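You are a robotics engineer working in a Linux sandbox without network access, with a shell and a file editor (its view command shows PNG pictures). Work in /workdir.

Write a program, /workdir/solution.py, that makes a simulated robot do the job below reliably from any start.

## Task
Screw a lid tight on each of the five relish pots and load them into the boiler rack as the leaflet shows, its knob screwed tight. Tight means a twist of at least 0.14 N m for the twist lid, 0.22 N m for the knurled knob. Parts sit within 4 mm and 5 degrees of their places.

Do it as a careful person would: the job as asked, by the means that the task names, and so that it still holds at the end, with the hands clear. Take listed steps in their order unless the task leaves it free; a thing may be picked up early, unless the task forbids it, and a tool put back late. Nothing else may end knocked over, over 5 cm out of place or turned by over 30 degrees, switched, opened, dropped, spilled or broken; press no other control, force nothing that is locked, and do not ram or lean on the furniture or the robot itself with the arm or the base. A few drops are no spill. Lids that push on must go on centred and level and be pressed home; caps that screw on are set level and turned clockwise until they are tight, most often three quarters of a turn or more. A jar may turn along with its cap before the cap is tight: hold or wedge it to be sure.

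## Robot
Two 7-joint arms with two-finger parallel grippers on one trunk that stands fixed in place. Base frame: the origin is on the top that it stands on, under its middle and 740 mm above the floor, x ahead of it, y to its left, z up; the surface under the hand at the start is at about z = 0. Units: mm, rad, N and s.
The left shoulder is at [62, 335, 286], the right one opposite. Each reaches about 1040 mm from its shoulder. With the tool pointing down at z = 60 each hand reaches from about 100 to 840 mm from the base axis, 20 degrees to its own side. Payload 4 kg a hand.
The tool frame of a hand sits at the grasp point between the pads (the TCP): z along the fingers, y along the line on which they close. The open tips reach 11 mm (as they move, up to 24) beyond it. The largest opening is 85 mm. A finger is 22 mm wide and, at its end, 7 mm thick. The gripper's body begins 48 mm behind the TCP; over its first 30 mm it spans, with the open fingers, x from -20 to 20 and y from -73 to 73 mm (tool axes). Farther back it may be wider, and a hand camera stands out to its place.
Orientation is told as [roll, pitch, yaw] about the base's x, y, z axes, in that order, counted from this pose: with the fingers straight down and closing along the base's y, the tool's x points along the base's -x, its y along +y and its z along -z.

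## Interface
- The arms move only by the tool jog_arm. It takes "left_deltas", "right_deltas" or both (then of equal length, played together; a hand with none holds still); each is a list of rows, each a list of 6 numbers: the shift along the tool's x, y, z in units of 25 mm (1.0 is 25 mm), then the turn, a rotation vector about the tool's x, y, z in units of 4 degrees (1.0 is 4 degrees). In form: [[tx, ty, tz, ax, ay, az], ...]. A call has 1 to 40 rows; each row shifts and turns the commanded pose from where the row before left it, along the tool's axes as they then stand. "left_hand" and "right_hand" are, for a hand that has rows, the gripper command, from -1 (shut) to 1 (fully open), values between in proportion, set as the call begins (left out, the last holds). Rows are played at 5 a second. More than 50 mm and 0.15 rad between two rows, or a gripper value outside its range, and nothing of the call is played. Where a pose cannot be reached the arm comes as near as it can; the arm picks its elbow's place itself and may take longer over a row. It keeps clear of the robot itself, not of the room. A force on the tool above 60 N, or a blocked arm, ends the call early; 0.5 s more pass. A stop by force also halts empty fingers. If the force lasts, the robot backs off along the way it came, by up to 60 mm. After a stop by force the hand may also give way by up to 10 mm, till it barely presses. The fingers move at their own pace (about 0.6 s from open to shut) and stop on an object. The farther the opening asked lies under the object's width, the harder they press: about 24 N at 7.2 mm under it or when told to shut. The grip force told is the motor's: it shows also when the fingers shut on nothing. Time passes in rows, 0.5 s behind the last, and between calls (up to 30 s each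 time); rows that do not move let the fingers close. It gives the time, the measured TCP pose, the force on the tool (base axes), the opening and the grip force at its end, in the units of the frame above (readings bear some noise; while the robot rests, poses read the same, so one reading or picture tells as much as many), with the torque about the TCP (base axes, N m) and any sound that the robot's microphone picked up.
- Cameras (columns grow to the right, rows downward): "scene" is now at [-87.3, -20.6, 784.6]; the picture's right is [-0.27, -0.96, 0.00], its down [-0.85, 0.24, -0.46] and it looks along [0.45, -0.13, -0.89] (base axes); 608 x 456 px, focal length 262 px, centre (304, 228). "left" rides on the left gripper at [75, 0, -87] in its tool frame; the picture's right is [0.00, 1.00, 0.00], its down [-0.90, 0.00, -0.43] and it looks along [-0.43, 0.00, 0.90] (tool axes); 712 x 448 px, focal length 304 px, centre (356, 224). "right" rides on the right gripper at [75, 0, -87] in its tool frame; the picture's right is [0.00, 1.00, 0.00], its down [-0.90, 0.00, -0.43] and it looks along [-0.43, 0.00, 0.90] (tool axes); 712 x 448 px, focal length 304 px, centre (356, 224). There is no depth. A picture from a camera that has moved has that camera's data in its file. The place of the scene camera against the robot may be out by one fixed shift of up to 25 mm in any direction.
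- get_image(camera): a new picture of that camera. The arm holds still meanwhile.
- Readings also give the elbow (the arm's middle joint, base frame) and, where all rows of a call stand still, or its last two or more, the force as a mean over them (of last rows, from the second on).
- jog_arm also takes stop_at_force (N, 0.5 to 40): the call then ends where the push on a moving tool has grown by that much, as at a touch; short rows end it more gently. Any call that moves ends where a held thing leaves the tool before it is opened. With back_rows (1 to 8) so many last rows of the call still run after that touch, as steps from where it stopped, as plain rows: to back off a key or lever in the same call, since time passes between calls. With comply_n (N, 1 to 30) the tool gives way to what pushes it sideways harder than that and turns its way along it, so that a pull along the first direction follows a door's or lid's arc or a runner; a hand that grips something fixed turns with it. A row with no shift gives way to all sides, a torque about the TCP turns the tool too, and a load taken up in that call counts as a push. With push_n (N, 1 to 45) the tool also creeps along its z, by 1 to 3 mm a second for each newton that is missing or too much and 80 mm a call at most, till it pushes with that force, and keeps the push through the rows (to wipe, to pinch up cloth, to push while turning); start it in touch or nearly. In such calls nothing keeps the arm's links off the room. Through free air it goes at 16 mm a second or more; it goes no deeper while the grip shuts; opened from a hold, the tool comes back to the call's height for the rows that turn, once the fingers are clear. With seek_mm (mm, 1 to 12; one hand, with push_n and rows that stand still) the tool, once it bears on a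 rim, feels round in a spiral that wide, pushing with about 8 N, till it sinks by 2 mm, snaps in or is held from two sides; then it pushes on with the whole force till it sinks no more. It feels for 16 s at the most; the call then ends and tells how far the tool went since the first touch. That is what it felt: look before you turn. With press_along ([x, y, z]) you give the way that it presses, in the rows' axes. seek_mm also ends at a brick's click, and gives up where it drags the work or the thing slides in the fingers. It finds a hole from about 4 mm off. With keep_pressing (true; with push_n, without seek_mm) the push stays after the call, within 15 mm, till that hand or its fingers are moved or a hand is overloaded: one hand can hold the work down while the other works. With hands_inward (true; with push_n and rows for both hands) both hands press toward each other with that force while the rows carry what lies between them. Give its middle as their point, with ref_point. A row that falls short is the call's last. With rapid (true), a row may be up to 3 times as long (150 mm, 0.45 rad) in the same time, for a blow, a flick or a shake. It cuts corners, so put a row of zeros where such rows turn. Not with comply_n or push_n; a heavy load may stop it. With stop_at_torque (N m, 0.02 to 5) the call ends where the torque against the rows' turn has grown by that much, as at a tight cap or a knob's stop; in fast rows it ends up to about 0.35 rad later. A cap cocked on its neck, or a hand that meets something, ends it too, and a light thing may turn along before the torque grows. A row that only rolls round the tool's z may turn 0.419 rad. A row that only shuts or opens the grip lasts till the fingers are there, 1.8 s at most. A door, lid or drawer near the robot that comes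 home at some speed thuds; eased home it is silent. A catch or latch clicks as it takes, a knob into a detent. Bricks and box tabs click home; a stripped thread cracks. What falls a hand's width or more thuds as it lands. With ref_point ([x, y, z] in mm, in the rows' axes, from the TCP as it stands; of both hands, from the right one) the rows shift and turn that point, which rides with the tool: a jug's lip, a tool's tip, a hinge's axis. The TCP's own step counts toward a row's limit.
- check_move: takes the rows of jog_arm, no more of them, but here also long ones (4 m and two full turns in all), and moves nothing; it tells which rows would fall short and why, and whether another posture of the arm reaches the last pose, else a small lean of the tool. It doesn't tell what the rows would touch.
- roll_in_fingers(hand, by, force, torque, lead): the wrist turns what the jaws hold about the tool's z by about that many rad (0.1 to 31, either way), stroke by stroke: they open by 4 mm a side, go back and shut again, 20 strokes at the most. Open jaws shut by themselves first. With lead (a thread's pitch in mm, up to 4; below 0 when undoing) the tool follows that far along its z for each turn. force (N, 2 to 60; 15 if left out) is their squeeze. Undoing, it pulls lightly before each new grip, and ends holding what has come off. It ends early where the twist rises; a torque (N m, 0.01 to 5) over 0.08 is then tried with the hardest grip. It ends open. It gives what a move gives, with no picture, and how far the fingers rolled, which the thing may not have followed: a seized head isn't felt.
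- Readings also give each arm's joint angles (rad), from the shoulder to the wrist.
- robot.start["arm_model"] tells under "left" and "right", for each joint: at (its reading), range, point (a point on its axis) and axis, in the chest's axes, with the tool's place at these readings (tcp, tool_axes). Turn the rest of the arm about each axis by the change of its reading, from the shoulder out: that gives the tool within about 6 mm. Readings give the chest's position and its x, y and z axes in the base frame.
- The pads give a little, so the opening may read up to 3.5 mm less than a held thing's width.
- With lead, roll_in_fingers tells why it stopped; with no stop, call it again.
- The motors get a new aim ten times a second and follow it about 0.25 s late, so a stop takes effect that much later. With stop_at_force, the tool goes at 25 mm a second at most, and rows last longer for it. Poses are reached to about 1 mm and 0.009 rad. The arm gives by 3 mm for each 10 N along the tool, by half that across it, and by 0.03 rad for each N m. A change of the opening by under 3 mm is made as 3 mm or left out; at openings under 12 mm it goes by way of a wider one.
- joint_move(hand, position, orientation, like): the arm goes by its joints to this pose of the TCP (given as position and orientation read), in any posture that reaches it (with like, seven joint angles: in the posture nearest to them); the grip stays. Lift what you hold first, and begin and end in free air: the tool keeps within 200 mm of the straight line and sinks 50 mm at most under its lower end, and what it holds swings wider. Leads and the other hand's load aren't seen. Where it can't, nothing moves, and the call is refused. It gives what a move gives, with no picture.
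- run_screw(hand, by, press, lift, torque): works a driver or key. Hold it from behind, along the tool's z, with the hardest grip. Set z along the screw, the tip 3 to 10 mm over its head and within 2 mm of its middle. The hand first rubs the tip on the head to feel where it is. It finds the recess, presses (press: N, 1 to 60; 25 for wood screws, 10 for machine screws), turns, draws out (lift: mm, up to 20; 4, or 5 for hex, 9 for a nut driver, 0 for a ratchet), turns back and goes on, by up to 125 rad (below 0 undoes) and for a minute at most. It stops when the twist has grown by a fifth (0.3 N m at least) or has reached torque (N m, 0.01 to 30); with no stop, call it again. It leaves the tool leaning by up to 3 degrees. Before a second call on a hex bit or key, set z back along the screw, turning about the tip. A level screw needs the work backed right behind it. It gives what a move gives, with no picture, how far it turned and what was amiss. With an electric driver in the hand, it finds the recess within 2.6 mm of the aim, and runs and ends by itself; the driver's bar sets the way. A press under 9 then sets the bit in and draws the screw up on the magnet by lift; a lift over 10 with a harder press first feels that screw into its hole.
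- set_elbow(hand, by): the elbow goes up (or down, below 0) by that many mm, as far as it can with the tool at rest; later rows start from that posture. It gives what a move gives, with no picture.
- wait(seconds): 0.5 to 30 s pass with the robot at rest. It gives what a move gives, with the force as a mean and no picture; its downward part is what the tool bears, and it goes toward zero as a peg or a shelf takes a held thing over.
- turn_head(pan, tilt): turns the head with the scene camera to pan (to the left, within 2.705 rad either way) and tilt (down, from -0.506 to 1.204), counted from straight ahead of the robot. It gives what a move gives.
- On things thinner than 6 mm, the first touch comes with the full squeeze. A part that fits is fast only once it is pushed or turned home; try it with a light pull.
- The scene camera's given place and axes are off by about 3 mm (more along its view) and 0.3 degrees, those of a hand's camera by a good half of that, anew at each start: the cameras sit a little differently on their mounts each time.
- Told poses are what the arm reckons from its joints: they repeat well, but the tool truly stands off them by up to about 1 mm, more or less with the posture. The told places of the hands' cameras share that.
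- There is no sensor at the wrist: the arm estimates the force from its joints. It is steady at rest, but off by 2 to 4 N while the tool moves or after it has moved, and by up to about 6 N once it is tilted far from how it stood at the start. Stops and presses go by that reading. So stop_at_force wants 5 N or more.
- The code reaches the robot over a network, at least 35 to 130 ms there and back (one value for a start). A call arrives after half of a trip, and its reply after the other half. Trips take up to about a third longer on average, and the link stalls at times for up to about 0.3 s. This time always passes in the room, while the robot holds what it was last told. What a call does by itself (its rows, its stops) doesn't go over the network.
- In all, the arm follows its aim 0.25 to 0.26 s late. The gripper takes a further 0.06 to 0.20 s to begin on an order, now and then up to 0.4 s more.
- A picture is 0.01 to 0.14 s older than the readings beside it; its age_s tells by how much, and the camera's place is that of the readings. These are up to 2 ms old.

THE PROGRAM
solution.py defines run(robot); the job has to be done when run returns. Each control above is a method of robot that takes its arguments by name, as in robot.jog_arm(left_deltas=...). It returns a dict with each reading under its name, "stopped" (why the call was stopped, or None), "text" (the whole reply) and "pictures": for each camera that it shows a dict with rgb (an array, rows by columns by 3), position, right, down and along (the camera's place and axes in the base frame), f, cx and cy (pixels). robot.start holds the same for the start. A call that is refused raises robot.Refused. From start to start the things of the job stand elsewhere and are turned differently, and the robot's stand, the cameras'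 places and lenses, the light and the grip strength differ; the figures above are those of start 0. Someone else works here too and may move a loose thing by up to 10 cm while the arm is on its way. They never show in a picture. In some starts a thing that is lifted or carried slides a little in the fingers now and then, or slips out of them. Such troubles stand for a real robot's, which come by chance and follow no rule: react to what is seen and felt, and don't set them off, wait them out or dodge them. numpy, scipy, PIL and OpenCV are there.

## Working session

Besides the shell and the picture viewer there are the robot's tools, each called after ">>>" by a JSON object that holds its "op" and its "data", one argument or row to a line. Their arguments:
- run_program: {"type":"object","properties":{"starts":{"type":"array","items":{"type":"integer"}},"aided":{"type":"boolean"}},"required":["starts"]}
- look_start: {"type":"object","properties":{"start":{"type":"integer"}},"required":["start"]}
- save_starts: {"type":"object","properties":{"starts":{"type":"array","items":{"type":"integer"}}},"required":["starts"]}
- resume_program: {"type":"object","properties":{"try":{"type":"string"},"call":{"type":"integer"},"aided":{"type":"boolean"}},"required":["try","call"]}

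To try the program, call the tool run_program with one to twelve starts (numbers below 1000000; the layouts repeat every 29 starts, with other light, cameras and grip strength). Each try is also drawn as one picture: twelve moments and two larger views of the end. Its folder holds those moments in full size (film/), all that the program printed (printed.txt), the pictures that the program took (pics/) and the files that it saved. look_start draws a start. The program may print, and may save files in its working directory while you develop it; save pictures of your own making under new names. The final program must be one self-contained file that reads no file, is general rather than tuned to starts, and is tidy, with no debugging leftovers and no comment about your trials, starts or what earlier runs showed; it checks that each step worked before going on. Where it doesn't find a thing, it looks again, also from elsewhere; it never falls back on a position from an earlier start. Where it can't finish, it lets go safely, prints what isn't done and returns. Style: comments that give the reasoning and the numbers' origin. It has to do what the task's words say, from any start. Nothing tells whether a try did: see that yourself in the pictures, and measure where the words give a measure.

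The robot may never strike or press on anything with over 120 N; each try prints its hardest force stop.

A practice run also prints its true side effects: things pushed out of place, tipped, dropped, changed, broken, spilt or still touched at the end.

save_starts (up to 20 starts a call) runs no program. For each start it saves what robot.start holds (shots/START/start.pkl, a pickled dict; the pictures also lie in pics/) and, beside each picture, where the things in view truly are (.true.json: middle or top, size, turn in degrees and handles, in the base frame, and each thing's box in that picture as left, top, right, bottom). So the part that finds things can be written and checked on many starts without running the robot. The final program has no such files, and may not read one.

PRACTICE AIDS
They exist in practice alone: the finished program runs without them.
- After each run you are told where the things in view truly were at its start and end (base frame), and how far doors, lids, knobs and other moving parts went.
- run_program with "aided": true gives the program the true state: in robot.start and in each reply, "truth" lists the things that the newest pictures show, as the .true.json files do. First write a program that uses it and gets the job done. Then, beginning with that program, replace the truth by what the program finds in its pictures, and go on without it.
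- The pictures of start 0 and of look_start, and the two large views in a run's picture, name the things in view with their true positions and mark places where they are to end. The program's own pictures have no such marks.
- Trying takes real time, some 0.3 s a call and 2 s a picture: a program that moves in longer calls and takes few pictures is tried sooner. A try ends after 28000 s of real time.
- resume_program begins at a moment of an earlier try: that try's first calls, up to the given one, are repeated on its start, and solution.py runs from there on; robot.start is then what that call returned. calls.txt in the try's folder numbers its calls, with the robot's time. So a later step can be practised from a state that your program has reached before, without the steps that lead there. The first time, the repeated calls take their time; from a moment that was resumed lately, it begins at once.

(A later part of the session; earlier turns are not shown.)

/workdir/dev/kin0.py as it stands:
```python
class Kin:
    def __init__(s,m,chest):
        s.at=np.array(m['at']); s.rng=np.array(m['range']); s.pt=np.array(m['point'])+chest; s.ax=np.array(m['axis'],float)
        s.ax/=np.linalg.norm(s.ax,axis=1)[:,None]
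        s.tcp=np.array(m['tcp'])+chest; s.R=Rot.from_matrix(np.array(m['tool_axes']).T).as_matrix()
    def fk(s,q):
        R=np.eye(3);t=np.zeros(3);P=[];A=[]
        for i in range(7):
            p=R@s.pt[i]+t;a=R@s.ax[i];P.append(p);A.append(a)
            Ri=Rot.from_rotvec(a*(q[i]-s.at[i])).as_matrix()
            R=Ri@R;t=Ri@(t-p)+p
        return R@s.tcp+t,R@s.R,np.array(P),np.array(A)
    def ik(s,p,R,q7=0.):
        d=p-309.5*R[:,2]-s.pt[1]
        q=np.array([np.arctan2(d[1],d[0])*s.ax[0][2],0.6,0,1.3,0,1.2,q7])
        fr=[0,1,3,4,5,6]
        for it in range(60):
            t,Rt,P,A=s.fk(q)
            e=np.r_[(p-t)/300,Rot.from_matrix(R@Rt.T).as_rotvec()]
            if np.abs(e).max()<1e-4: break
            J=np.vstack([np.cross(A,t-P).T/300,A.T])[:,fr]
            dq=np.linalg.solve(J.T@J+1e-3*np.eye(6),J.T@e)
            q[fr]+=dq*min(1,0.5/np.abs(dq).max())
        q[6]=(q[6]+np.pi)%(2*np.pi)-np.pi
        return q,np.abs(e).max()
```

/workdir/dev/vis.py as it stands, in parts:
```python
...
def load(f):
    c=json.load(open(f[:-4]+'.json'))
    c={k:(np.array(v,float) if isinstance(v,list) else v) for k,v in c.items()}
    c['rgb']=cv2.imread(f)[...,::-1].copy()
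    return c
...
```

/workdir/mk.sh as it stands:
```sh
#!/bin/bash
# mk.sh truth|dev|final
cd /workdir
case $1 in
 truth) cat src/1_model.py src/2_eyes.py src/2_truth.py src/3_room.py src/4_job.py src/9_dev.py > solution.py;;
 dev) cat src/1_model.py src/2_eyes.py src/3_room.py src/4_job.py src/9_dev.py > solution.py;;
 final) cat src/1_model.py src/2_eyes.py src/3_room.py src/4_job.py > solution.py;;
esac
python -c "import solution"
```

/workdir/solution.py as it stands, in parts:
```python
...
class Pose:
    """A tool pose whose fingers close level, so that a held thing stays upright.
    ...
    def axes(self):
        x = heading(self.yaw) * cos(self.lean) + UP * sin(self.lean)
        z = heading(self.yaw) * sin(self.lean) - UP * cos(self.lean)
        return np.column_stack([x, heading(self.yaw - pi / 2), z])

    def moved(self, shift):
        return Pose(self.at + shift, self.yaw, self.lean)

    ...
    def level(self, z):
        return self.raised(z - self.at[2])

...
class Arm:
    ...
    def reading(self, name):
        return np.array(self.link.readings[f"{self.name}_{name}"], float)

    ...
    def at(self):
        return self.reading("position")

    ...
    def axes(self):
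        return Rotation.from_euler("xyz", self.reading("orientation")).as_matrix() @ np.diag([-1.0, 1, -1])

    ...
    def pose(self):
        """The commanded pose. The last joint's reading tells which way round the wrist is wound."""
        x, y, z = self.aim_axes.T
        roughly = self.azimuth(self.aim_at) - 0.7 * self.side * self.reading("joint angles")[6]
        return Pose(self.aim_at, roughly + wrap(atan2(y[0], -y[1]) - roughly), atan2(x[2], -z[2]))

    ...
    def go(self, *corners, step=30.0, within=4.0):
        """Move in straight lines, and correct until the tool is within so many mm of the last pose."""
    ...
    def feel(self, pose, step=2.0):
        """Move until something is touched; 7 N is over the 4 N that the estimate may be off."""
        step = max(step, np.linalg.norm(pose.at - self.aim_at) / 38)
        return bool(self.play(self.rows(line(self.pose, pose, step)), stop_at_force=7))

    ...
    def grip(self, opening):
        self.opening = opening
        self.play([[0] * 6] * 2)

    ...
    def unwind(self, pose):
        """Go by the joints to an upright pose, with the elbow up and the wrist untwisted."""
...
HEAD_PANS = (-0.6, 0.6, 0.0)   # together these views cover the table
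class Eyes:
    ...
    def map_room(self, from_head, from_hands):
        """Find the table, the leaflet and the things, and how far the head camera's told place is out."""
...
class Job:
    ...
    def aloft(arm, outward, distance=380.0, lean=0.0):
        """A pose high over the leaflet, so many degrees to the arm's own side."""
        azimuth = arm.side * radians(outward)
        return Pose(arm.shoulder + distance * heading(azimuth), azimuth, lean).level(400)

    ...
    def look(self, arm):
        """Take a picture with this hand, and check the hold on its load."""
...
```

```bash
cd /workdir; sed -n 195,200p runs/028_start144/calls.txt | cut -c1-400; sed -n 230,240p runs/028_start144/log.txt | cut -c1-420; grep -c leant runs/0*/log.txt | grep -v ":0"; ls runs/028_start144/pics | head -30; cat shots/28/*true.json | head -c 1500; ls shots/28 shots/28/pics
```

```text
195 355.5 s jog_arm
196 355.8 s check_move
197 360.3 s jog_arm
198 360.6 s check_move
199 363.6 s jog_arm
200 363.7 s get_image
188 348.4 r  tighten_lid/twist_lid/spin dz0 a3  [373.0, -257.2, 234.3] F [2.8, -0.8, -2.3] Tz 0.24 other [-2.9, -1.5, 0.1] 0.08 w 52.3 39.9 q [0.4, 0.1, 0.2, 2.0, -0.0, 1.0, -0.9]   P(374,-258,160 y-142 t1) L(374,-258,219 y158 t1)
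189 349.2 r  tighten_lid/twist_lid/spin dz0 a3  [372.6, -257.2, 234.5] F [3.0, -1.2, -3.4] Tz 0.27 other [-3.4, -1.6, 0.5] 0.02 w 52.3 40.0 q [0.4, 0.1, 0.2, 2.0, -0.0, 1.0, -1.0]   P(374,-258,160 y-142 t1) L(373,-258,219 y155 t1)
190 350.0 r  tighten_lid/twist_lid/spin dz0 a3  [372.8, -257.0, 234.3] F [4.1, -1.2, -2.0] Tz 0.23 other [-3.2, -2.5, 0.7] 0.0 w 52.3 39.1 q [0.4, 0.1, 0.2, 2.0, -0.0, 1.0, -1.0]   P(374,-258,160 y-142 t1) L(374,-258,219 y152 t1)
191 350.8 r  tighten_lid/twist_lid/spin dz0 a3  [373.0, -257.1, 233.8] F [3.1, -0.9, -1.4] Tz 0.48 other [-3.2, -1.7, 0.4] -0.05 w 52.3 39.6 q [0.4, 0.1, 0.2, 2.0, -0.0, 1.0, -1.1]   P(374,-258,159 y-142 t1) L(374,-258,218 y149 t1)
192 351.6 r  tighten_lid/twist_lid/spin dz0 a3  [372.3, -257.1, 234.6] F [2.7, -0.8, -1.3] Tz 0.51 other [-2.5, -1.5, 0.4] -0.35 w 52.3 39.4 q [0.4, 0.1, 0.2, 2.0, -0.0, 1.0, -1.1]   P(373,-258,160 y-142 t1) L(373,-258,219 y146 t1)
193 352.5 r  tighten_lid/twist_lid/spin dz0 a3  [372.3, -256.8, 234.5] F [0.3, -0.6, -1.9] Tz 0.86 other [-2.7, -2.5, 0.8] -0.45 w 52.3 39.5 q [0.4, 0.1, 0.2, 2.0, -0.0, 1.0, -1.1]   P(374,-259,160 y-142 t1) L(374,-258,219 y146 t1)
194 353.9 l  tighten_lid/grip dz0 a0 {'left_hand': 1.0} [369.4, -252.4, 183.0] F [-0.4, -1.4, 0.7] Tz 0.25 other [-0.8, -0.3, -1.8] 0.08 w 85.2 0.0 q [0.9, 1.0, -0.2, 2.2, 0.0, -1.5, 0.2]   P(374,-259,159 y-144 t1) L(373,-259,218 y145 t1)
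195 355.5 l  tighten_lid/go dz-85 a-0  [330.0, -177.2, 190.7] F [-1.0, 0.3, 1.3] Tz 0.09 other [-0.7, -0.3, -1.8] 0.08 w 85.2 0.1 q [0.9, 1.0, -0.2, 2.4, 0.0, -1.8, 0.2]   
197 360.3 l  tighten_lid/park/take_way dz-234 a-42  [424.3, 88.6, 377.7] F [-0.4, 0.3, 1.5] Tz -0.05 other [-1.4, -0.2, -1.6] 0.08 w 85.2 0.1 q [0.7, -0.2, 0.0, 2.1, 0.1, 0.5, -0.1] STOP stopped in row 16 (left hand): the arm was blocked (upper arm on something outside); the commanded pose is now ['the left upper arm leant on something, up to 62 N', 'hardest press of base, trunk or arm so far: 59 N', 'stops so far: 1
199 363.6 l  tighten_lid/park/take_way dz-85 a-29  [339.3, 329.7, 400.1] F [0.0, 2.3, 0.5] Tz 0.08 other [-1.4, -0.1, -1.6] 0.06 w 85.2 0.0 q [0.4, -0.1, 0.3, 1.6, 0.0, 1.6, -0.0]  ['the left upper arm leant on something, up to 7 N', 'hardest press of base, trunk or arm so far: 59 N', 'stops so far: 1'] 
>>> tightening a lid: the left arm stopped in row 16 (left hand): the arm was blocked (upper arm on something outside); the commanded pose is now the measured one
runs/028_start144/log.txt:16
000_left.json
000_left.png
000_right.json
000_right.png
000_scene.json
000_scene.png
008_scene.json
008_scene.png
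010_scene.json
010_scene.png
012_scene.json
012_scene.png
013_left.json
013_left.png
015_left.json
015_left.png
018_right.json
018_right.png
020_right.json
020_right.png
028_left.json
028_left.png
032_left.json
032_left.png
038_right.json
038_right.png
044_right.json
044_right.png
048_right.json
048_right.png
shots/28:
pics
start.pkl

shots/28/pics:
000_left.json
000_left.png
000_left.true.json
000_right.json
000_right.png
000_right.true.json
000_scene.json
000_scene.png
000_scene.true.jsoncat: 'shots/28/*true.json': No such file or directory
```

```bash
cd /workdir; for r in runs/02[468]_*; do [ -f $r/states.jsonl ] && python - "$r" <<'E'
import sys,json
r=sys.argv[1]; d=json.loads(open(r+'/states.jsonl').readline())
import math
print(r[5:],int(r.split('start')[1])%29,d['table'],[round(x) for x in d['leaflet'][0][:2]],round(math.degrees(d['leaflet'][1])),{k:([round(x) for x in v[0]]) for k,v in d['parking'].items()})
E
done
```

```text
026_start117 1 [[-40.0, -520.0], [830.0, 680.0]] [537, 138] -15 {'left': [404, 491, 400], 'right': [404, -491, 400]}
026_start119 3 [[-130.0, -390.0], [1080.0, 480.0]] [447, 170] 89 {'left': [434, 396, 400], 'right': [404, -491, 400]}
026_start120 4 [[-130.0, -400.0], [1080.0, 480.0]] [441, 161] 105 {'left': [434, 396, 400], 'right': [404, -491, 400]}
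026_start121 5 [[-100.0, -630.0], [780.0, 590.0]] [460, -54] 4 {'left': [404, 491, 400], 'right': [404, -491, 400]}
026_start122 6 [[-80.0, -370.0], [1130.0, 500.0]] [630, -58] -93 {'left': [404, 491, 400], 'right': [336, -281, 400]}
026_start123 7 [[-50.0, -730.0], [830.0, 480.0]] [507, -115] 8 {'left': [404, 491, 400], 'right': [404, -491, 400]}
026_start124 8 [[-50.0, -620.0], [830.0, 580.0]] [536, 20] -2 {'left': [404, 491, 400], 'right': [404, -491, 400]}
026_start125 9 [[-270.0, -480.0], [940.0, 390.0]] [433, -155] -90 {'left': [404, 491, 400], 'right': [434, -396, 400]}
026_start128 12 [[-50.0, -720.0], [830.0, 480.0]] [517, -64] 3 {'left': [404, 491, 400], 'right': [404, -491, 400]}
026_start129 13 [[-50.0, -620.0], [830.0, 580.0]] [514, -61] 2 {'left': [404, 491, 400], 'right': [404, -491, 400]}
026_start130 14 [[-180.0, -480.0], [1030.0, 390.0]] [462, -178] -95 {'left': [404, 491, 400], 'right': [434, -396, 400]}
026_start131 15 [[-50.0, -520.0], [820.0, 680.0]] [524, 156] -7 {'left': [404, 491, 400], 'right': [404, -491, 400]}
028_start133 17 [[-50.0, -530.0], [830.0, 680.0]] [532, 116] -3 {'left': [404, 491, 400], 'right': [404, -491, 400]}
028_start134 18 [[-50.0, -730.0], [830.0, 480.0]] [528, -175] -2 {'left': [404, 491, 400], 'right': [404, -491, 400]}
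028_start135 19 [[-50.0, -720.0], [830.0, 480.0]] [534, -162] 11 {'left': [404, 491, 400], 'right': [404, -491, 400]}
028_start136 20 [[-120.0, -420.0], [1090.0, 440.0]] [472, -114] -87 {'left': [404, 491, 400], 'right': [340, -330, 400]}
028_start137 21 [[-140.0, -390.0], [1080.0, 480.0]] [544, 166] 90 {'left': [434, 396, 400], 'right': [404, -491, 400]}
028_start138 22 [[-50.0, -420.0], [830.0, 780.0]] [522, 231] 6 {'left': [404, 491, 400], 'right': [404, -491, 400]}
028_start139 23 [[-80.0, -480.0], [1140.0, 400.0]] [517, -187] -83 {'left': [404, 491, 400], 'right': [434, -396, 400]}
028_start140 24 [[-140.0, -400.0], [1080.0, 470.0]] [442, 188] 89 {'left': [340, 330, 400], 'right': [404, -491, 400]}
028_start141 25 [[-140.0, -400.0], [1080.0, 480.0]] [503, 177] 91 {'left': [434, 396, 400], 'right': [404, -491, 400]}
028_start142 26 [[-50.0, -430.0], [830.0, 780.0]] [534, 172] -1 {'left': [404, 491, 400], 'right': [404, -491, 400]}
028_start144 28 [[-80.0, -440.0], [1130.0, 430.0]] [468, 108] 84 {'left': [340, 330, 400], 'right': [404, -491, 400]}
028_start149 4 [[-140.0, -390.0], [1080.0, 480.0]] [439, 165] 105 {'left': [434, 396, 400], 'right': [404, -491, 400]}
```

```bash
cd /workdir; python - <<'E'
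import cv2,numpy as np
a=[cv2.imread(f'runs/028_start144/pics/{n}_scene.png') for n in('010','012')]
b=[cv2.imread(f'runs/028_start144/pics/{n}_left.png') for n in('013','015')]
a=np.hstack([cv2.resize(x,(712,534)) for x in a]); cv2.imwrite('v/a.png',np.vstack([a,np.hstack(b)]))
E
```

```text
(no output)
```

View /workdir/v/a.png

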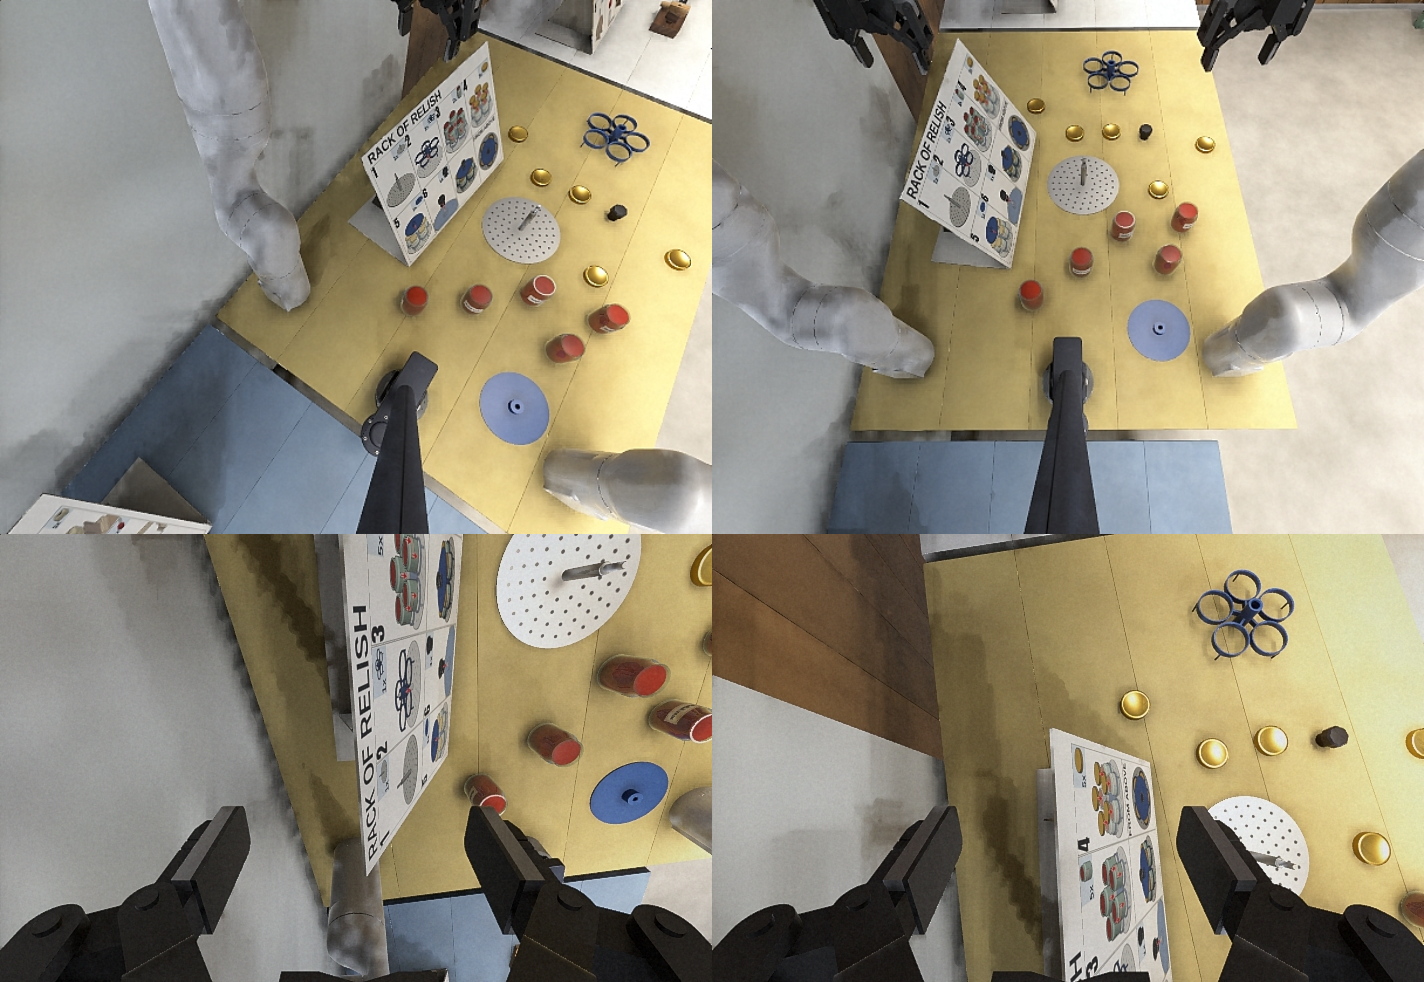

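```bash
cd /workdir; ./mk.sh final; cp solution.py /tmp/final_backup.py; cat >> solution.py <<'E'

def run(robot):
    self=Job(robot)
    for arm in self.arms: arm.go(arm.pose.level(400))
    for arm in sorted(self.arms, key=lambda arm: arm.side * arm.at[1], reverse=True): arm.unwind(self.aloft(arm, -10))
    from_head, from_hands = [self.eyes.from_head(pan) for pan in HEAD_PANS], []
    for arm in self.arms:
        from_hands.append(self.look(arm))
    self.eyes.map_room(from_head, from_hands)
    r=self.room
    normal, limit = max(r.table.edges, key=lambda edge: edge[0] @ r.leaflet.back)
    print('table',r.table.low,r.table.high,'normal',normal.round(1),limit)
    if abs(normal[1])>0.5:
        arm=self.arms[int(normal[1]<0)]; s=arm.side
        p=Pose(np.array([520,s*250.,380]),s*radians(80),radians(65))
        arm.go(Pose(np.array([480,s*200.,400]),s*radians(0),radians(0)),p)
        arm.grip(0)
        p=p.moved(normal*(limit-80-250)); arm.go(p)
        for i in range(3):
            t=arm.feel(arm.pose.moved(normal*60))
            print(t,'tip',(arm.at+arm.axes[:,2]*24.5)@normal,arm.reading('wrist_force'),arm.reading('elbow'))
            if t: break
        arm.go(p)
    else:
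        arm=self.arms[0]
        p=Pose(np.array([limit-80,300.,380]),0,radians(65)); arm.go(p); arm.grip(0)
        for i in range(3):
            t=arm.feel(arm.pose.moved(normal*60))
            print(t,'tip',(arm.at+arm.axes[:,2]*24.5)@normal,arm.reading('wrist_force'),arm.reading('elbow'))
            if t: break
        arm.go(p)
E
```

```text
(no output)
```

>>> {"op": "run_program", "data": {
  "starts": [144,122,136,119,125,117],
  "aided": true
}}

```text
start 144: the program ran to its end; ended at 52 s after 18 calls; force stops 0; side effects: none; picture: runs/029_start144/film.png
truly, at the start (base frame, mm): boiler rack middle [501.0, -41.0, 52.0], turned 88.0 degrees; ring divider middle [906.0, -132.0, 26.0], turned 82.0 degrees; relish pot middle [260.0, -31.0, 34.0], turned -88.0 degrees; relish pot middle [353.0, -131.0, 34.0], turned -66.0 degrees; relish pot middle [266.0, -227.0, 34.0], turned 124.0 degrees; relish pot middle [377.0, -280.0, 34.0], turned -56.0 degrees; relish pot middle [183.0, 78.0, 34.0], turned -180.0 degrees; clamp disc middle [114.0, -198.0, 9.0], turned 92.0 degrees; twist lid middle [628.0, -379.0, 6.0], turned 91.0 degrees; twist lid middle [778.0, 90.0, 6.0], turned 45.0 degrees; twist lid middle [479.0, -235.0, 6.0], turned -116.0 degrees; twist lid middle [676.0, -125.0, 6.0], turned -72.0 degrees; twist lid middle [672.0, -21.0, 6.0], turned -45.0 degrees; knurled knob middle [663.0, -216.0, 17.0], turned 15.0 degrees; leaflet middle [478.0, 205.0, 133.0], turned -6.0 degrees
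truly, at the end (base frame, mm): boiler rack middle [501.0, -41.0, 52.0], turned 88.0 degrees; ring divider middle [906.0, -132.0, 26.0], turned 82.0 degrees; relish pot middle [260.0, -31.0, 34.0], turned -88.0 degrees; relish pot middle [353.0, -131.0, 34.0], turned -66.0 degrees; relish pot middle [266.0, -227.0, 34.0], turned 124.0 degrees; relish pot middle [377.0, -280.0, 34.0], turned -56.0 degrees; relish pot middle [183.0, 78.0, 34.0], turned -180.0 degrees; clamp disc middle [114.0, -198.0, 9.0], turned 92.0 degrees; twist lid middle [628.0, -379.0, 6.0], turned 91.0 degrees; twist lid middle [778.0, 90.0, 6.0], turned 45.0 degrees; twist lid middle [479.0, -235.0, 6.0], turned -116.0 degrees; twist lid middle [676.0, -125.0, 6.0], turned -72.0 degrees; twist lid middle [672.0, -21.0, 6.0], turned -45.0 degrees; knurled knob middle [663.0, -216.0, 17.0], turned 15.0 degrees; leaflet middle [478.0, 205.0, 133.0], turned -6.0 degrees
table (np.float64(-80.0), np.float64(-440.0)) (np.float64(1120.0), np.float64(430.0)) normal [0. 1. 0.] 430.0
False tip 431.2909111988816 [1.4 1.8 0.6] [214.9 226.1 663. ]
True tip 444.74146625952386 [ 1.4  2.5 -0.4] [212.1 232.1 666.1]

start 122: the program ran to its end; ended at 51 s after 18 calls; force stops 0; side effects: none; picture: runs/029_start122/film.png
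truly, at the start (base frame, mm): boiler rack middle [529.0, 246.0, 52.0], turned 2.0 degrees; ring divider middle [123.0, 184.0, 26.0], turned 178.0 degrees; relish pot middle [597.0, 70.0, 34.0], turned 75.0 degrees; relish pot middle [695.0, 274.0, 34.0], turned -6.0 degrees; relish pot middle [806.0, 313.0, 34.0], turned -173.0 degrees; relish pot middle [693.0, 125.0, 34.0], turned 158.0 degrees; relish pot middle [965.0, 306.0, 34.0], turned -68.0 degrees; clamp disc middle [947.0, 72.0, 9.0], turned 155.0 degrees; twist lid middle [332.0, 370.0, 6.0], turned -164.0 degrees; twist lid middle [359.0, 16.0, 6.0], turned 68.0 degrees; twist lid middle [350.0, 165.0, 6.0], turned -171.0 degrees; twist lid middle [452.0, 392.0, 6.0], turned -171.0 degrees; twist lid middle [478.0, 35.0, 6.0], turned 56.0 degrees; knurled knob middle [268.0, 122.0, 17.0], turned -163.0 degrees; leaflet middle [626.0, -161.0, 133.0], turned 176.0 degrees
truly, at the end (base frame, mm): boiler rack middle [529.0, 246.0, 52.0], turned 2.0 degrees; ring divider middle [123.0, 184.0, 26.0], turned 178.0 degrees; relish pot middle [597.0, 70.0, 34.0], turned 75.0 degrees; relish pot middle [695.0, 274.0, 34.0], turned -6.0 degrees; relish pot middle [806.0, 313.0, 34.0], turned -173.0 degrees; relish pot middle [693.0, 125.0, 34.0], turned 158.0 degrees; relish pot middle [965.0, 306.0, 34.0], turned -68.0 degrees; clamp disc middle [947.0, 72.0, 9.0], turned 155.0 degrees; twist lid middle [332.0, 370.0, 6.0], turned -164.0 degrees; twist lid middle [359.0, 16.0, 6.0], turned 68.0 degrees; twist lid middle [350.0, 165.0, 6.0], turned -171.0 degrees; twist lid middle [452.0, 392.0, 6.0], turned -171.0 degrees; twist lid middle [478.0, 35.0, 6.0], turned 56.0 degrees; knurled knob middle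 [268.0, 122.0, 17.0], turned -163.0 degrees; leaflet middle [626.0, -161.0, 133.0], turned 176.0 degrees
table (np.float64(-80.0), np.float64(-370.0)) (np.float64(1130.0), np.float64(500.0)) normal [ 0. -1.  0.] 370.0
False tip 371.3857258985188 [-1.8  0.2  4.1] [ 221.9 -199.   650.8]
True tip 394.78572589851876 [-2.6  0.1  5. ] [ 217.9 -208.9  657. ]

start 136: the program ran to its end; ended at 51 s after 18 calls; force stops 0; side effects: none; picture: runs/029_start136/film.png
truly, at the start (base frame, mm): boiler rack middle [477.0, 80.0, 52.0], turned -179.0 degrees; ring divider middle [43.0, 158.0, 26.0], turned -12.0 degrees; relish pot middle [631.0, 5.0, 34.0], turned 174.0 degrees; relish pot middle [718.0, 260.0, 34.0], turned 125.0 degrees; relish pot middle [774.0, 62.0, 34.0], turned 58.0 degrees; relish pot middle [762.0, -102.0, 34.0], turned 64.0 degrees; relish pot middle [627.0, 255.0, 34.0], turned -52.0 degrees; clamp disc middle [946.0, -1.0, 9.0], turned -166.0 degrees; twist lid middle [315.0, 116.0, 6.0], turned 100.0 degrees; twist lid middle [193.0, 77.0, 6.0], turned -16.0 degrees; twist lid middle [284.0, 195.0, 6.0], turned 176.0 degrees; twist lid middle [188.0, -151.0, 6.0], turned 27.0 degrees; twist lid middle [326.0, -3.0, 6.0], turned -149.0 degrees; knurled knob middle [249.0, -1.0, 17.0], turned 106.0 degrees; leaflet middle [472.0, -214.0, 133.0], turned -177.0 degrees
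truly, at the end (base frame, mm): boiler rack middle [477.0, 80.0, 52.0], turned -179.0 degrees; ring divider middle [43.0, 158.0, 26.0], turned -12.0 degrees; relish pot middle [631.0, 5.0, 34.0], turned 174.0 degrees; relish pot middle [718.0, 260.0, 34.0], turned 125.0 degrees; relish pot middle [774.0, 62.0, 34.0], turned 58.0 degrees; relish pot middle [762.0, -102.0, 34.0], turned 64.0 degrees; relish pot middle [627.0, 255.0, 34.0], turned -52.0 degrees; clamp disc middle [946.0, -1.0, 9.0], turned -166.0 degrees; twist lid middle [315.0, 116.0, 6.0], turned 100.0 degrees; twist lid middle [193.0, 77.0, 6.0], turned -16.0 degrees; twist lid middle [284.0, 195.0, 6.0], turned 176.0 degrees; twist lid middle [188.0, -151.0, 6.0], turned 27.0 degrees; twist lid middle [326.0, -3.0, 6.0], turned -149.0 degrees; knurled knob middle [249.0, -1.0, 17.0], turned 106.0 degrees; leaflet middle [472.0, -214.0, 133.0], turned -177.0 degrees
table (np.float64(-120.0), np.float64(-420.0)) (np.float64(1090.0), np.float64(440.0)) normal [ 0. -1.  0.] 420.0
False tip 420.73341848170134 [-1.1  1.5  3.1] [ 215.1 -224.1  662.8]
True tip 445.23643501030284 [-0.8  2.5  3. ] [ 213.  -233.9  666. ]

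start 119: the program ran to its end; ended at 51 s after 18 calls; force stops 0; side effects: none; picture: runs/029_start119/film.png
truly, at the start (base frame, mm): boiler rack middle [470.0, -50.0, 52.0], turned 0.0 degrees; ring divider middle [868.0, -165.0, 26.0], turned -119.0 degrees; relish pot middle [418.0, -291.0, 34.0], turned -52.0 degrees; relish pot middle [534.0, -199.0, 34.0], turned 166.0 degrees; relish pot middle [207.0, -224.0, 34.0], turned -8.0 degrees; relish pot middle [307.0, -134.0, 34.0], turned 93.0 degrees; relish pot middle [291.0, 21.0, 34.0], turned 10.0 degrees; clamp disc middle [131.0, 108.0, 9.0], turned 2.0 degrees; twist lid middle [628.0, -273.0, 6.0], turned 20.0 degrees; twist lid middle [611.0, -101.0, 6.0], turned -85.0 degrees; twist lid middle [629.0, 11.0, 6.0], turned 57.0 degrees; twist lid middle [744.0, 1.0, 6.0], turned -12.0 degrees; twist lid middle [787.0, 92.0, 6.0], turned -176.0 degrees; knurled knob middle [494.0, 102.0, 17.0], turned -170.0 degrees; leaflet middle [447.0, 266.0, 133.0], turned -1.0 degrees
truly, at the end (base frame, mm): boiler rack middle [470.0, -50.0, 52.0], turned 0.0 degrees; ring divider middle [868.0, -165.0, 26.0], turned -119.0 degrees; relish pot middle [418.0, -291.0, 34.0], turned -52.0 degrees; relish pot middle [534.0, -199.0, 34.0], turned 166.0 degrees; relish pot middle [207.0, -224.0, 34.0], turned -8.0 degrees; relish pot middle [307.0, -134.0, 34.0], turned 93.0 degrees; relish pot middle [291.0, 21.0, 34.0], turned 10.0 degrees; clamp disc middle [131.0, 108.0, 9.0], turned 2.0 degrees; twist lid middle [628.0, -273.0, 6.0], turned 20.0 degrees; twist lid middle [611.0, -101.0, 6.0], turned -85.0 degrees; twist lid middle [629.0, 11.0, 6.0], turned 57.0 degrees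; twist lid middle [744.0, 1.0, 6.0], turned -12.0 degrees; twist lid middle [787.0, 92.0, 6.0], turned -176.0 degrees; knurled knob middle [494.0, 102.0, 17.0], turned -170.0 degrees; leaflet middle [447.0, 266.0, 133.0], turned -1.0 degrees
table (np.float64(-130.0), np.float64(-390.0)) (np.float64(1090.0), np.float64(480.0)) normal [0. 1. 0.] 480.0
False tip 481.2786938269588 [-2.5  0.4 -0.9] [209.2 245.9 670. ]
True tip 495.4150987548774 [-2.5  0.6 -0.3] [208.  251.2 672.1]

start 125: the program ran to its end; ended at 52 s after 18 calls; force stops 0; side effects: none; picture: runs/029_start125/film.png
truly, at the start (base frame, mm): boiler rack middle [336.0, 80.0, 52.0], turned 92.0 degrees; ring divider middle [-114.0, 168.0, 26.0], turned 24.0 degrees; relish pot middle [636.0, 242.0, 34.0], turned -68.0 degrees; relish pot middle [687.0, 109.0, 34.0], turned 26.0 degrees; relish pot middle [529.0, 170.0, 34.0], turned -31.0 degrees; relish pot middle [587.0, -9.0, 34.0], turned 3.0 degrees; relish pot middle [406.0, -81.0, 34.0], turned -121.0 degrees; clamp disc middle [802.0, -43.0, 9.0], turned -72.0 degrees; twist lid middle [273.0, 236.0, 6.0], turned 155.0 degrees; twist lid middle [112.0, -182.0, 6.0], turned -16.0 degrees; twist lid middle [141.0, 242.0, 6.0], turned -74.0 degrees; twist lid middle [155.0, 159.0, 6.0], turned 111.0 degrees; twist lid middle [307.0, -81.0, 6.0], turned -85.0 degrees; knurled knob middle [204.0, -74.0, 17.0], turned 106.0 degrees; leaflet middle [431.0, -254.0, 133.0], turned -180.0 degrees
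truly, at the end (base frame, mm): boiler rack middle [336.0, 80.0, 52.0], turned 92.0 degrees; ring divider middle [-114.0, 168.0, 26.0], turned 24.0 degrees; relish pot middle [636.0, 242.0, 34.0], turned -68.0 degrees; relish pot middle [687.0, 109.0, 34.0], turned 26.0 degrees; relish pot middle [529.0, 170.0, 34.0], turned -31.0 degrees; relish pot middle [587.0, -9.0, 34.0], turned 3.0 degrees; relish pot middle [406.0, -81.0, 34.0], turned -121.0 degrees; clamp disc middle [802.0, -43.0, 9.0], turned -72.0 degrees; twist lid middle [273.0, 236.0, 6.0], turned 155.0 degrees; twist lid middle [112.0, -182.0, 6.0], turned -16.0 degrees; twist lid middle [141.0, 242.0, 6.0], turned -74.0 degrees; twist lid middle [155.0, 159.0, 6.0], turned 111.0 degrees; twist lid middle [307.0, -81.0, 6.0], turned -85.0 degrees; knurled knob middle [204.0, -74.0, 17.0], turned 106.0 degrees; leaflet middle [431.0, -254.0, 133.0], turned -180.0 degrees
table (np.float64(-270.0), np.float64(-480.0)) (np.float64(930.0), np.float64(390.0)) normal [ 0. -1.  0.] 480.0
False tip 481.163144576642 [ 1.7  1.7 -1.5] [ 207.9 -244.9  671. ]
True tip 495.1761623689491 [ 1.   2.6 -2.5] [ 207. -250.  672.]

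start 117: the program ran to its end; ended at 49 s after 17 calls; force stops 0; side effects: none; picture: runs/029_start117/film.png
truly, at the start (base frame, mm): boiler rack middle [360.0, 131.0, 52.0], turned 83.0 degrees; ring divider middle [324.0, -335.0, 26.0], turned -90.0 degrees; relish pot middle [340.0, 318.0, 34.0], turned 168.0 degrees; relish pot middle [444.0, 281.0, 34.0], turned -91.0 degrees; relish pot middle [223.0, 601.0, 34.0], turned -98.0 degrees; relish pot middle [446.0, 402.0, 34.0], turned 46.0 degrees; relish pot middle [149.0, 206.0, 34.0], turned 81.0 degrees; clamp disc middle [431.0, 548.0, 9.0], turned -165.0 degrees; twist lid middle [256.0, -192.0, 6.0], turned -165.0 degrees; twist lid middle [124.0, -204.0, 6.0], turned 109.0 degrees; twist lid middle [151.0, -89.0, 6.0], turned 141.0 degrees; twist lid middle [260.0, -80.0, 6.0], turned -126.0 degrees; twist lid middle [413.0, -71.0, 6.0], turned -90.0 degrees; knurled knob middle [160.0, 112.0, 17.0], turned -71.0 degrees; leaflet middle [633.0, 116.0, 133.0], turned -105.0 degrees
truly, at the end (base frame, mm): boiler rack middle [360.0, 131.0, 52.0], turned 83.0 degrees; ring divider middle [324.0, -335.0, 26.0], turned -90.0 degrees; relish pot middle [340.0, 318.0, 34.0], turned 168.0 degrees; relish pot middle [444.0, 281.0, 34.0], turned -91.0 degrees; relish pot middle [223.0, 601.0, 34.0], turned -98.0 degrees; relish pot middle [446.0, 402.0, 34.0], turned 46.0 degrees; relish pot middle [149.0, 206.0, 34.0], turned 81.0 degrees; clamp disc middle [431.0, 548.0, 9.0], turned -165.0 degrees; twist lid middle [256.0, -192.0, 6.0], turned -165.0 degrees; twist lid middle [124.0, -204.0, 6.0], turned 109.0 degrees; twist lid middle [151.0, -89.0, 6.0], turned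 141.0 degrees; twist lid middle [260.0, -80.0, 6.0], turned -126.0 degrees; twist lid middle [413.0, -71.0, 6.0], turned -90.0 degrees; knurled knob middle [160.0, 112.0, 17.0], turned -71.0 degrees; leaflet middle [633.0, 116.0, 133.0], turned -105.0 degrees
table (np.float64(-40.0), np.float64(-520.0)) (np.float64(810.0), np.float64(680.0)) normal [1. 0. 0.] 810.0
False tip 812.9202141260914 [-0.8 -0.6  0.3] [237.  300.  666.9]
True tip 846.0409988346505 [-2.1 -0.6 -0.5] [263.2 304.1 653.9]
```

```bash
cd /workdir; cat > dev/elb.py <<'E'
import sys,re,json,glob,pickle,numpy as np
from scipy.spatial.transform import Rotation as Rot
exec(open('dev/kin0.py').read())
d=pickle.load(open('shots/3/start.pkl','rb'))
K={a[0]:Kin(d['arm_model'][a],np.array(d['chest position'])) for a in('left','right')}
for r in sorted(glob.glob('runs/0[23]*')):
    try: s=json.loads(open(r+'/states.jsonl').readline())
    except Exception: continue
    ang=s['leaflet'][1]
    if abs(np.sin(ang))<0.7: continue
    sd=np.sign(np.sin(ang)); lim=s['table'][1][1] if sd>0 else -s['table'][0][1]; a='l' if sd>0 else 'r'
    out=[]
    for l in open(r+'/log.txt'):
        m=re.match(r'(\d+) [\d.]+ ([lr]) (.*?) dz.* q (\[.*?\])',l)
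        if m and m[2]==a:
            q=np.array(eval(m[4])); t,R,P,A=K[a].fk(q); out.append((round(lim+15-P[3][1]*sd),int(m[1]),m[3][-22:],'leant' in l))
    out.sort(); print(r[5:],int(r.split('start')[1])%29,lim,len(out),out[:3])
    if any(o[3] for o in out): print([o[0] for o in out if o[3]])
E
python dev/elb.py
```

```text
026_start119 3 480.0 177 [(159, 360, 'hten_lid/park/take_way', False), (168, 28, 'p/travel/park/take_way', False), (168, 298, 'hten_lid/park/take_way', False)]
026_start120 4 480.0 7 [(168, 28, 'p/travel/park/take_way', False), (176, 4, 'joint begin/unwind', False), (176, 12, ' begin/go', False)]
026_start122 6 370.0 39 [(42, 20, 'p/travel/park/take_way', False), (42, 331, 'hten_lid/park/take_way', False), (46, 391, 'hten_lid/park/take_way', False)]
026_start125 9 480.0 163 [(81, 2, ' begin/go', False), (151, 20, 'p/travel/park/take_way', False), (155, 413, 'k/travel/park/take_way', False)]
026_start130 14 480.0 206 [(151, 20, 'p/travel/park/take_way', False), (151, 267, 'hten_lid/park/take_way', False), (160, 73, 'k/travel/park/take_way', False)]
027_start120 4 480.0 0 []
028_start136 20 420.0 171 [(88, 72, 'k/travel/park/take_way', False), (96, 20, 'p/travel/park/take_way', False), (96, 483, 'hten_lid/park/take_way', False)]
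028_start137 21 480.0 79 [(151, 162, 'k/travel/park/take_way', False), (159, 281, 'hten_lid/park/take_way', False), (163, 348, 'hten_lid/park/take_way', False)]
028_start139 23 480.0 76 [(158, 2, ' begin/go', False), (160, 20, 'p/travel/park/take_way', False), (164, 384, 'hten_lid/park/take_way', False)]
028_start140 24 470.0 217 [(84, 351, 'k/travel/park/take_way', False), (84, 370, 'h/travel/park/take_way', False), (101, 1, ' begin/go', False)]
028_start141 25 480.0 337 [(143, 693, 'k/travel/park/take_way', False), (143, 758, 'k/travel/park/take_way', False), (143, 977, 'k/travel/park/take_way', False)]
028_start144 28 430.0 59 [(51, 263, 'hten_lid/park/take_way', True), (57, 197, 'hten_lid/park/take_way', True), (57, 265, 'hten_lid/park/take_way', True)]
[51, 57, 57, 57, 57, 57, 63, 63, 64, 64, 94, 94, 94, 94, 94, 94]
028_start149 4 480.0 132 [(143, 290, 'hten_lid/park/take_way', False), (151, 173, 'k/travel/park/take_way', False), (159, 224, 'hten_lid/park/take_way', False)]
```

```bash
cd /workdir; cat > dev/swv.py <<'E'
import sys,re,json,glob,pickle,numpy as np
from scipy.spatial.transform import Rotation as Rot
exec(open('dev/kin0.py').read())
d=pickle.load(open('shots/3/start.pkl','rb'))
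K={a[0]:Kin(d['arm_model'][a],np.array(d['chest position'])) for a in('left','right')}
def sw(a,q):
    t,R,P,A=K[a].fk(q); s,e,w=P[1],P[3],P[5]; n=np.cross([0,0,1],w-s); n/=np.linalg.norm(n)
    return (e-s)@n*(1 if a=='l' else -1)
def rows(r,arm):
    for l in open(r+'/log.txt'):
        m=re.match(r'(\d+) [\d.]+ ([lr]) (.*?) dz.*? (\[.*?\]) F.* q (\[.*?\])',l)
        if m and m[2]==arm: yield int(m[1]),m[3][-26:],eval(m[4]),np.array(eval(m[5]))
if len(sys.argv)>1:
    last=None
    for n,who,p,q in rows('runs/'+sys.argv[1],sys.argv[2]):
        if last is None or np.linalg.norm(np.array(p)-last)>40 or 'set_e' in who: print(n,who,np.round(p).astype(int).tolist(),q.tolist(),'out %.0f'%sw(sys.argv[2],q))
        last=np.array(p)
else:
    for a in 'lr':
        v=np.array([sw(a,q) for r in glob.glob('runs/02[68]*') for n,who,p,q in rows(r,a) if 'take_way' in who])
        print(a,len(v),np.percentile(v,[0,1,5,25,50,75,95,99,100]).round())
E
python dev/swv.py; python dev/swv.py 026_start122 r; python dev/swv.py 028_start140 l | head -70
```

```text
l 1101 [-175.  -82.  -54.  -30.   -7.   26.   73.   94.  185.]
r 1168 [-299. -140.  -77.  -37.  -14.   17.   82.  138.  275.]
2  begin/go [375, -19, 400] [0.8, 0.3, -0.0, 1.2, 0.0, 1.6, 2.4] out 2
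4 joint begin/unwind [434, -264, 400] [0.2, 0.2, 0.0, 1.4, -0.0, 1.6, 0.0] out 1
16  begin/go [611, -233, 400] [0.2, 0.2, 0.0, 1.5, 0.0, 0.8, -0.0] out 1
18  begin/go [434, -264, 400] [0.2, 0.2, 0.0, 1.4, 0.0, 1.6, -0.0] out 1
20 ue_up/travel/park/take_way [336, -281, 400] [0.2, -0.1, -0.0, 1.6, 0.0, 1.6, -0.0] out -1
199  tighten_lid/take_way [332, 176, 188] [1.3, 1.0, 0.3, 2.4, -0.0, -1.7, -0.2] out -73
200  tighten_lid/go [370, 253, 183] [1.3, 1.0, 0.3, 2.2, -0.0, -1.5, -0.2] out -72
211  tighten_lid/go [329, 178, 190] [1.3, 1.0, 0.3, 2.4, -0.0, -1.7, -0.2] out -73
213  tighten_lid/park/take_way [336, -281, 400] [-0.0, -0.1, -0.2, 1.6, -0.0, 1.6, 0.0] out -11
256  tighten_lid/take_way [330, 177, 189] [1.3, 1.0, 0.3, 2.4, -0.0, -1.7, -0.3] out -73
257  tighten_lid/go [370, 251, 182] [1.3, 1.0, 0.3, 2.2, -0.0, -1.5, -0.3] out -72
266  tighten_lid/go [330, 177, 190] [1.3, 1.0, 0.3, 2.4, -0.0, -1.7, -0.3] out -73
268  tighten_lid/park/take_way [337, -281, 400] [-0.0, -0.1, -0.2, 1.6, -0.0, 1.6, 0.0] out -11
314  tighten_lid/take_way [327, 177, 191] [1.2, 1.0, 0.1, 2.4, -0.0, -1.8, -0.1] out -19
315  tighten_lid/go [369, 252, 182] [1.2, 1.0, 0.1, 2.2, -0.0, -1.5, -0.1] out -20
329  tighten_lid/go [330, 177, 190] [1.1, 1.0, 0.1, 2.4, 0.0, -1.7, -0.1] out -19
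331  tighten_lid/park/take_way [334, -281, 401] [0.2, -0.1, 0.0, 1.6, 0.0, 1.6, -0.0] out -1
377  tighten_lid/take_way [330, 178, 190] [1.2, 1.0, 0.1, 2.4, -0.0, -1.8, -0.1] out -19
378  tighten_lid/go [370, 252, 183] [1.2, 1.0, 0.1, 2.2, -0.0, -1.5, -0.1] out -20
389  tighten_lid/go [330, 177, 190] [1.2, 1.0, 0.1, 2.4, 0.0, -1.7, -0.1] out -19
391  tighten_lid/park/take_way [336, -281, 400] [0.1, -0.1, -0.0, 1.6, -0.0, 1.6, 0.0] out -1
436  tighten_lid/take_way [329, 177, 189] [1.2, 1.0, 0.2, 2.4, -0.0, -1.7, -0.2] out -46
437  tighten_lid/go [369, 252, 183] [1.2, 1.0, 0.2, 2.2, -0.0, -1.5, -0.1] out -46
447  tighten_lid/go [330, 177, 190] [1.2, 1.0, 0.2, 2.4, -0.0, -1.7, -0.2] out -46
449  tighten_lid/park/take_way [335, -282, 399] [0.1, -0.1, -0.0, 1.6, -0.0, 1.6, 0.0] out -1
1  begin/go [492, 231, 400] [-0.3, 0.4, -0.8, 1.2, 0.3, 1.7, 2.7] out 79
4 joint begin/unwind [434, 263, 400] [0.1, 0.2, -0.1, 1.4, 0.0, 1.6, -0.0] out 8
12  begin/go [611, 234, 400] [0.2, 0.2, 0.0, 1.5, -0.0, 0.8, 0.0] out 1
14  begin/go [434, 264, 400] [0.2, 0.2, -0.0, 1.4, -0.0, 1.6, 0.0] out 1
22 in/true_up/travel/take_way [472, -64, 174] [0.5, 0.8, -0.4, 1.2, 0.3, 1.2, 1.2] out 62
28 ue_up/travel/park/take_way [340, 330, 400] [0.3, -0.1, 0.3, 1.6, 0.0, 1.6, -0.0] out 13
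135 fetch/pick/travel/take_way [107, -72, 183] [1.2, 0.4, -0.3, 1.8, 0.2, 0.9, -0.2] out 38
137  fetch_pot/fetch/pick/go [107, -71, 102] [1.2, 0.5, -0.3, 1.9, 0.2, 0.7, -0.2] out 46
139 /fetch/pick/take_hold/feel [106, -71, 52] [1.3, 0.6, -0.3, 2.0, 0.3, 0.6, -0.3] out 54
143 _pot/bring/travel/take_way [468, -121, 189] [0.7, 0.8, -0.3, 1.0, 0.2, 1.3, 0.6] out 42
145  seat_pot/insert/go [468, -123, 92] [0.7, 0.9, -0.3, 1.1, 0.3, 1.1, 0.6] out 48
149  seat_pot/leave/go [468, -123, 183] [0.7, 0.8, -0.3, 1.0, 0.2, 1.3, 0.6] out 42
152 fetch/pick/travel/take_way [120, -186, 182] [1.3, 0.6, -0.2, 1.4, 0.1, 1.1, -0.6] out 31
154  fetch_pot/fetch/pick/go [119, -187, 102] [1.4, 0.7, -0.2, 1.5, 0.1, 0.9, -0.6] out 36
156 /fetch/pick/take_hold/feel [119, -187, 53] [1.4, 0.8, -0.2, 1.6, 0.2, 0.8, -0.7] out 40
160 _pot/bring/travel/take_way [522, -87, 189] [0.7, 0.8, -0.0, 0.9, 0.0, 1.3, -0.4] out 3
162  seat_pot/insert/go [522, -87, 92] [0.7, 0.9, -0.0, 1.1, 0.0, 1.1, -0.4] out 3
168  seat_pot/leave/go [522, -86, 183] [0.7, 0.9, -0.0, 0.9, 0.0, 1.3, -0.4] out 3
171 fetch/pick/travel/take_way [526, 90, 153] [0.4, 0.6, -0.1, 1.5, 0.1, 1.0, -0.0] out 18
173  set_lid/fetch/pick/go [526, 89, 44] [0.4, 0.8, -0.1, 1.6, 0.1, 0.8, -0.0] out 22
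181 _lid/bring/travel/take_way [507, -24, 205] [0.8, 0.7, 0.2, 1.2, -0.1, 1.3, -1.3] out -25
183  set_lid/insert/go [506, -22, 102] [0.8, 0.8, 0.2, 1.3, -0.2, 1.0, -1.2] out -28
192  set_lid/go [506, -23, 186] [0.4, 0.8, -0.6, 1.2, 0.4, 1.3, 1.3] out 90
196  lift_out/go [508, -26, 102] [0.8, 0.8, 0.2, 1.3, -0.1, 1.0, -1.5] out -28
200  lift_out/go [507, -26, 216] [0.8, 0.7, 0.2, 1.2, -0.1, 1.3, -1.5] out -25
202 ighten_lid/travel/take_way [452, 208, 233] [0.6, 0.3, 0.4, 1.7, -0.1, 1.1, -1.6] out -35
229 _pot/bring/travel/take_way [504, -24, 210] [0.8, 0.7, 0.2, 1.2, -0.1, 1.3, -1.5] out -25
231  seat_pot/insert/go [506, -24, 114] [0.8, 0.8, 0.2, 1.3, -0.1, 1.0, -1.4] out -28
237  seat_pot/leave/go [507, -24, 182] [0.8, 0.7, 0.2, 1.2, -0.1, 1.2, -1.4] out -25
240 fetch/pick/travel/take_way [632, 64, 154] [0.4, 0.9, -0.1, 0.9, 0.1, 1.3, -0.0] out 16
242  set_lid/fetch/pick/go [626, 59, 45] [0.4, 1.0, -0.1, 1.1, 0.1, 1.1, -0.1] out 20
248 _lid/bring/travel/take_way [441, -20, 205] [0.8, 0.6, 0.1, 1.4, -0.0, 1.2, -1.1] out -11
250  set_lid/insert/go [441, -18, 102] [0.8, 0.7, 0.1, 1.6, -0.1, 0.9, -1.1] out -13
257  set_lid/go [442, -20, 186] [0.3, 0.7, -0.8, 1.4, 0.5, 1.2, 1.4] out 119
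261  lift_out/go [441, -20, 101] [0.5, 0.7, -0.3, 1.5, 0.3, 0.9, 0.1] out 51
265  lift_out/go [442, -20, 215] [0.5, 0.6, -0.4, 1.4, 0.2, 1.2, 0.1] out 58
267 ighten_lid/travel/take_way [450, 208, 232] [0.5, 0.3, 0.2, 1.7, -0.1, 1.1, -1.7] out -17
345 _pot/bring/travel/take_way [441, -20, 209] [1.1, 0.6, 0.5, 1.4, -0.3, 1.2, 0.5] out -66
351 stock/travel/park/take_way [341, 331, 400] [1.0, -0.2, 0.8, 1.7, 0.1, 1.6, -0.1] out 67
367 tch/search/travel/take_way [382, 60, 330] [1.2, 0.3, 0.6, 1.5, -0.2, 1.4, 0.2] out -51
370 earch/travel/park/take_way [341, 330, 400] [1.0, -0.2, 0.8, 1.7, 0.1, 1.6, -0.2] out 67
380 tch/search/travel/take_way [474, 257, 330] [0.8, 0.3, 0.9, 1.5, -0.2, 1.4, 0.3] out -75
383 fetch/pick/travel/take_way [433, 163, 204] [0.8, 0.4, 0.6, 1.8, -0.2, 1.0, 1.0] out -67
385  fetch_pot/fetch/pick/go [432, 164, 105] [0.8, 0.5, 0.5, 1.9, -0.4, 0.8, 1.2] out -68
391 ighten_lid/travel/take_way [451, 208, 232] [1.2, 0.6, 1.3, 1.8, -0.6, 1.3, -1.2] out -175
414 _pot/bring/travel/take_way [438, -17, 210] [0.7, 0.6, -0.1, 1.4, 0.1, 1.2, 0.2] out 17
416  seat_pot/insert/go [441, -20, 113] [0.7, 0.7, -0.1, 1.5, 0.1, 0.9, 0.2] out 20
420  seat_pot/leave/go [440, -20, 183] [0.7, 0.6, -0.1, 1.4, 0.1, 1.1, 0.2] out 17
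423 /pick/travel/park/take_way [339, 331, 398] [0.2, -0.1, 0.2, 1.7, 0.0, 1.6, -0.0] out 8
456  tighten_lid/take_way [328, -176, 190] [1.1, 1.0, -0.0, 2.4, 0.0, -1.8, 0.0] out 8
457  tighten_lid/go [369, -252, 182] [1.1, 1.0, -0.0, 2.2, 0.0, -1.5, 0.0] out 7
470  tighten_lid/go [329, -177, 190] [1.1, 1.0, -0.0, 2.4, 0.0, -1.8, 0.0] out 8
472  tighten_lid/park/take_way [340, 329, 400] [0.2, -0.1, 0.2, 1.6, 0.0, 1.6, -0.0] out 8
515  tighten_lid/take_way [331, -177, 190] [1.0, 1.0, -0.1, 2.4, 0.0, -1.7, 0.1] out 36
516  tighten_lid/go [370, -252, 183] [1.0, 1.0, -0.1, 2.2, 0.0, -1.5, 0.1] out 34
541  tighten_lid/go [331, -177, 190] [1.0, 1.0, -0.1, 2.4, 0.0, -1.8, 0.1] out 36
543  tighten_lid/park/take_way [340, 330, 401] [0.3, -0.1, 0.3, 1.6, 0.0, 1.6, -0.0] out 13
601  tighten_lid/take_way [330, -177, 191] [1.0, 1.0, -0.1, 2.4, 0.0, -1.8, 0.1] out 36
602  tighten_lid/go [369, -252, 184] [1.0, 1.0, -0.1, 2.2, 0.0, -1.5, 0.1] out 34
616  tighten_lid/go [329, -178, 191] [1.0, 1.0, -0.1, 2.4, 0.0, -1.8, 0.1] out 36
618  tighten_lid/park/take_way [340, 329, 402] [0.2, -0.1, 0.2, 1.6, 0.0, 1.6, -0.0] out 8
```

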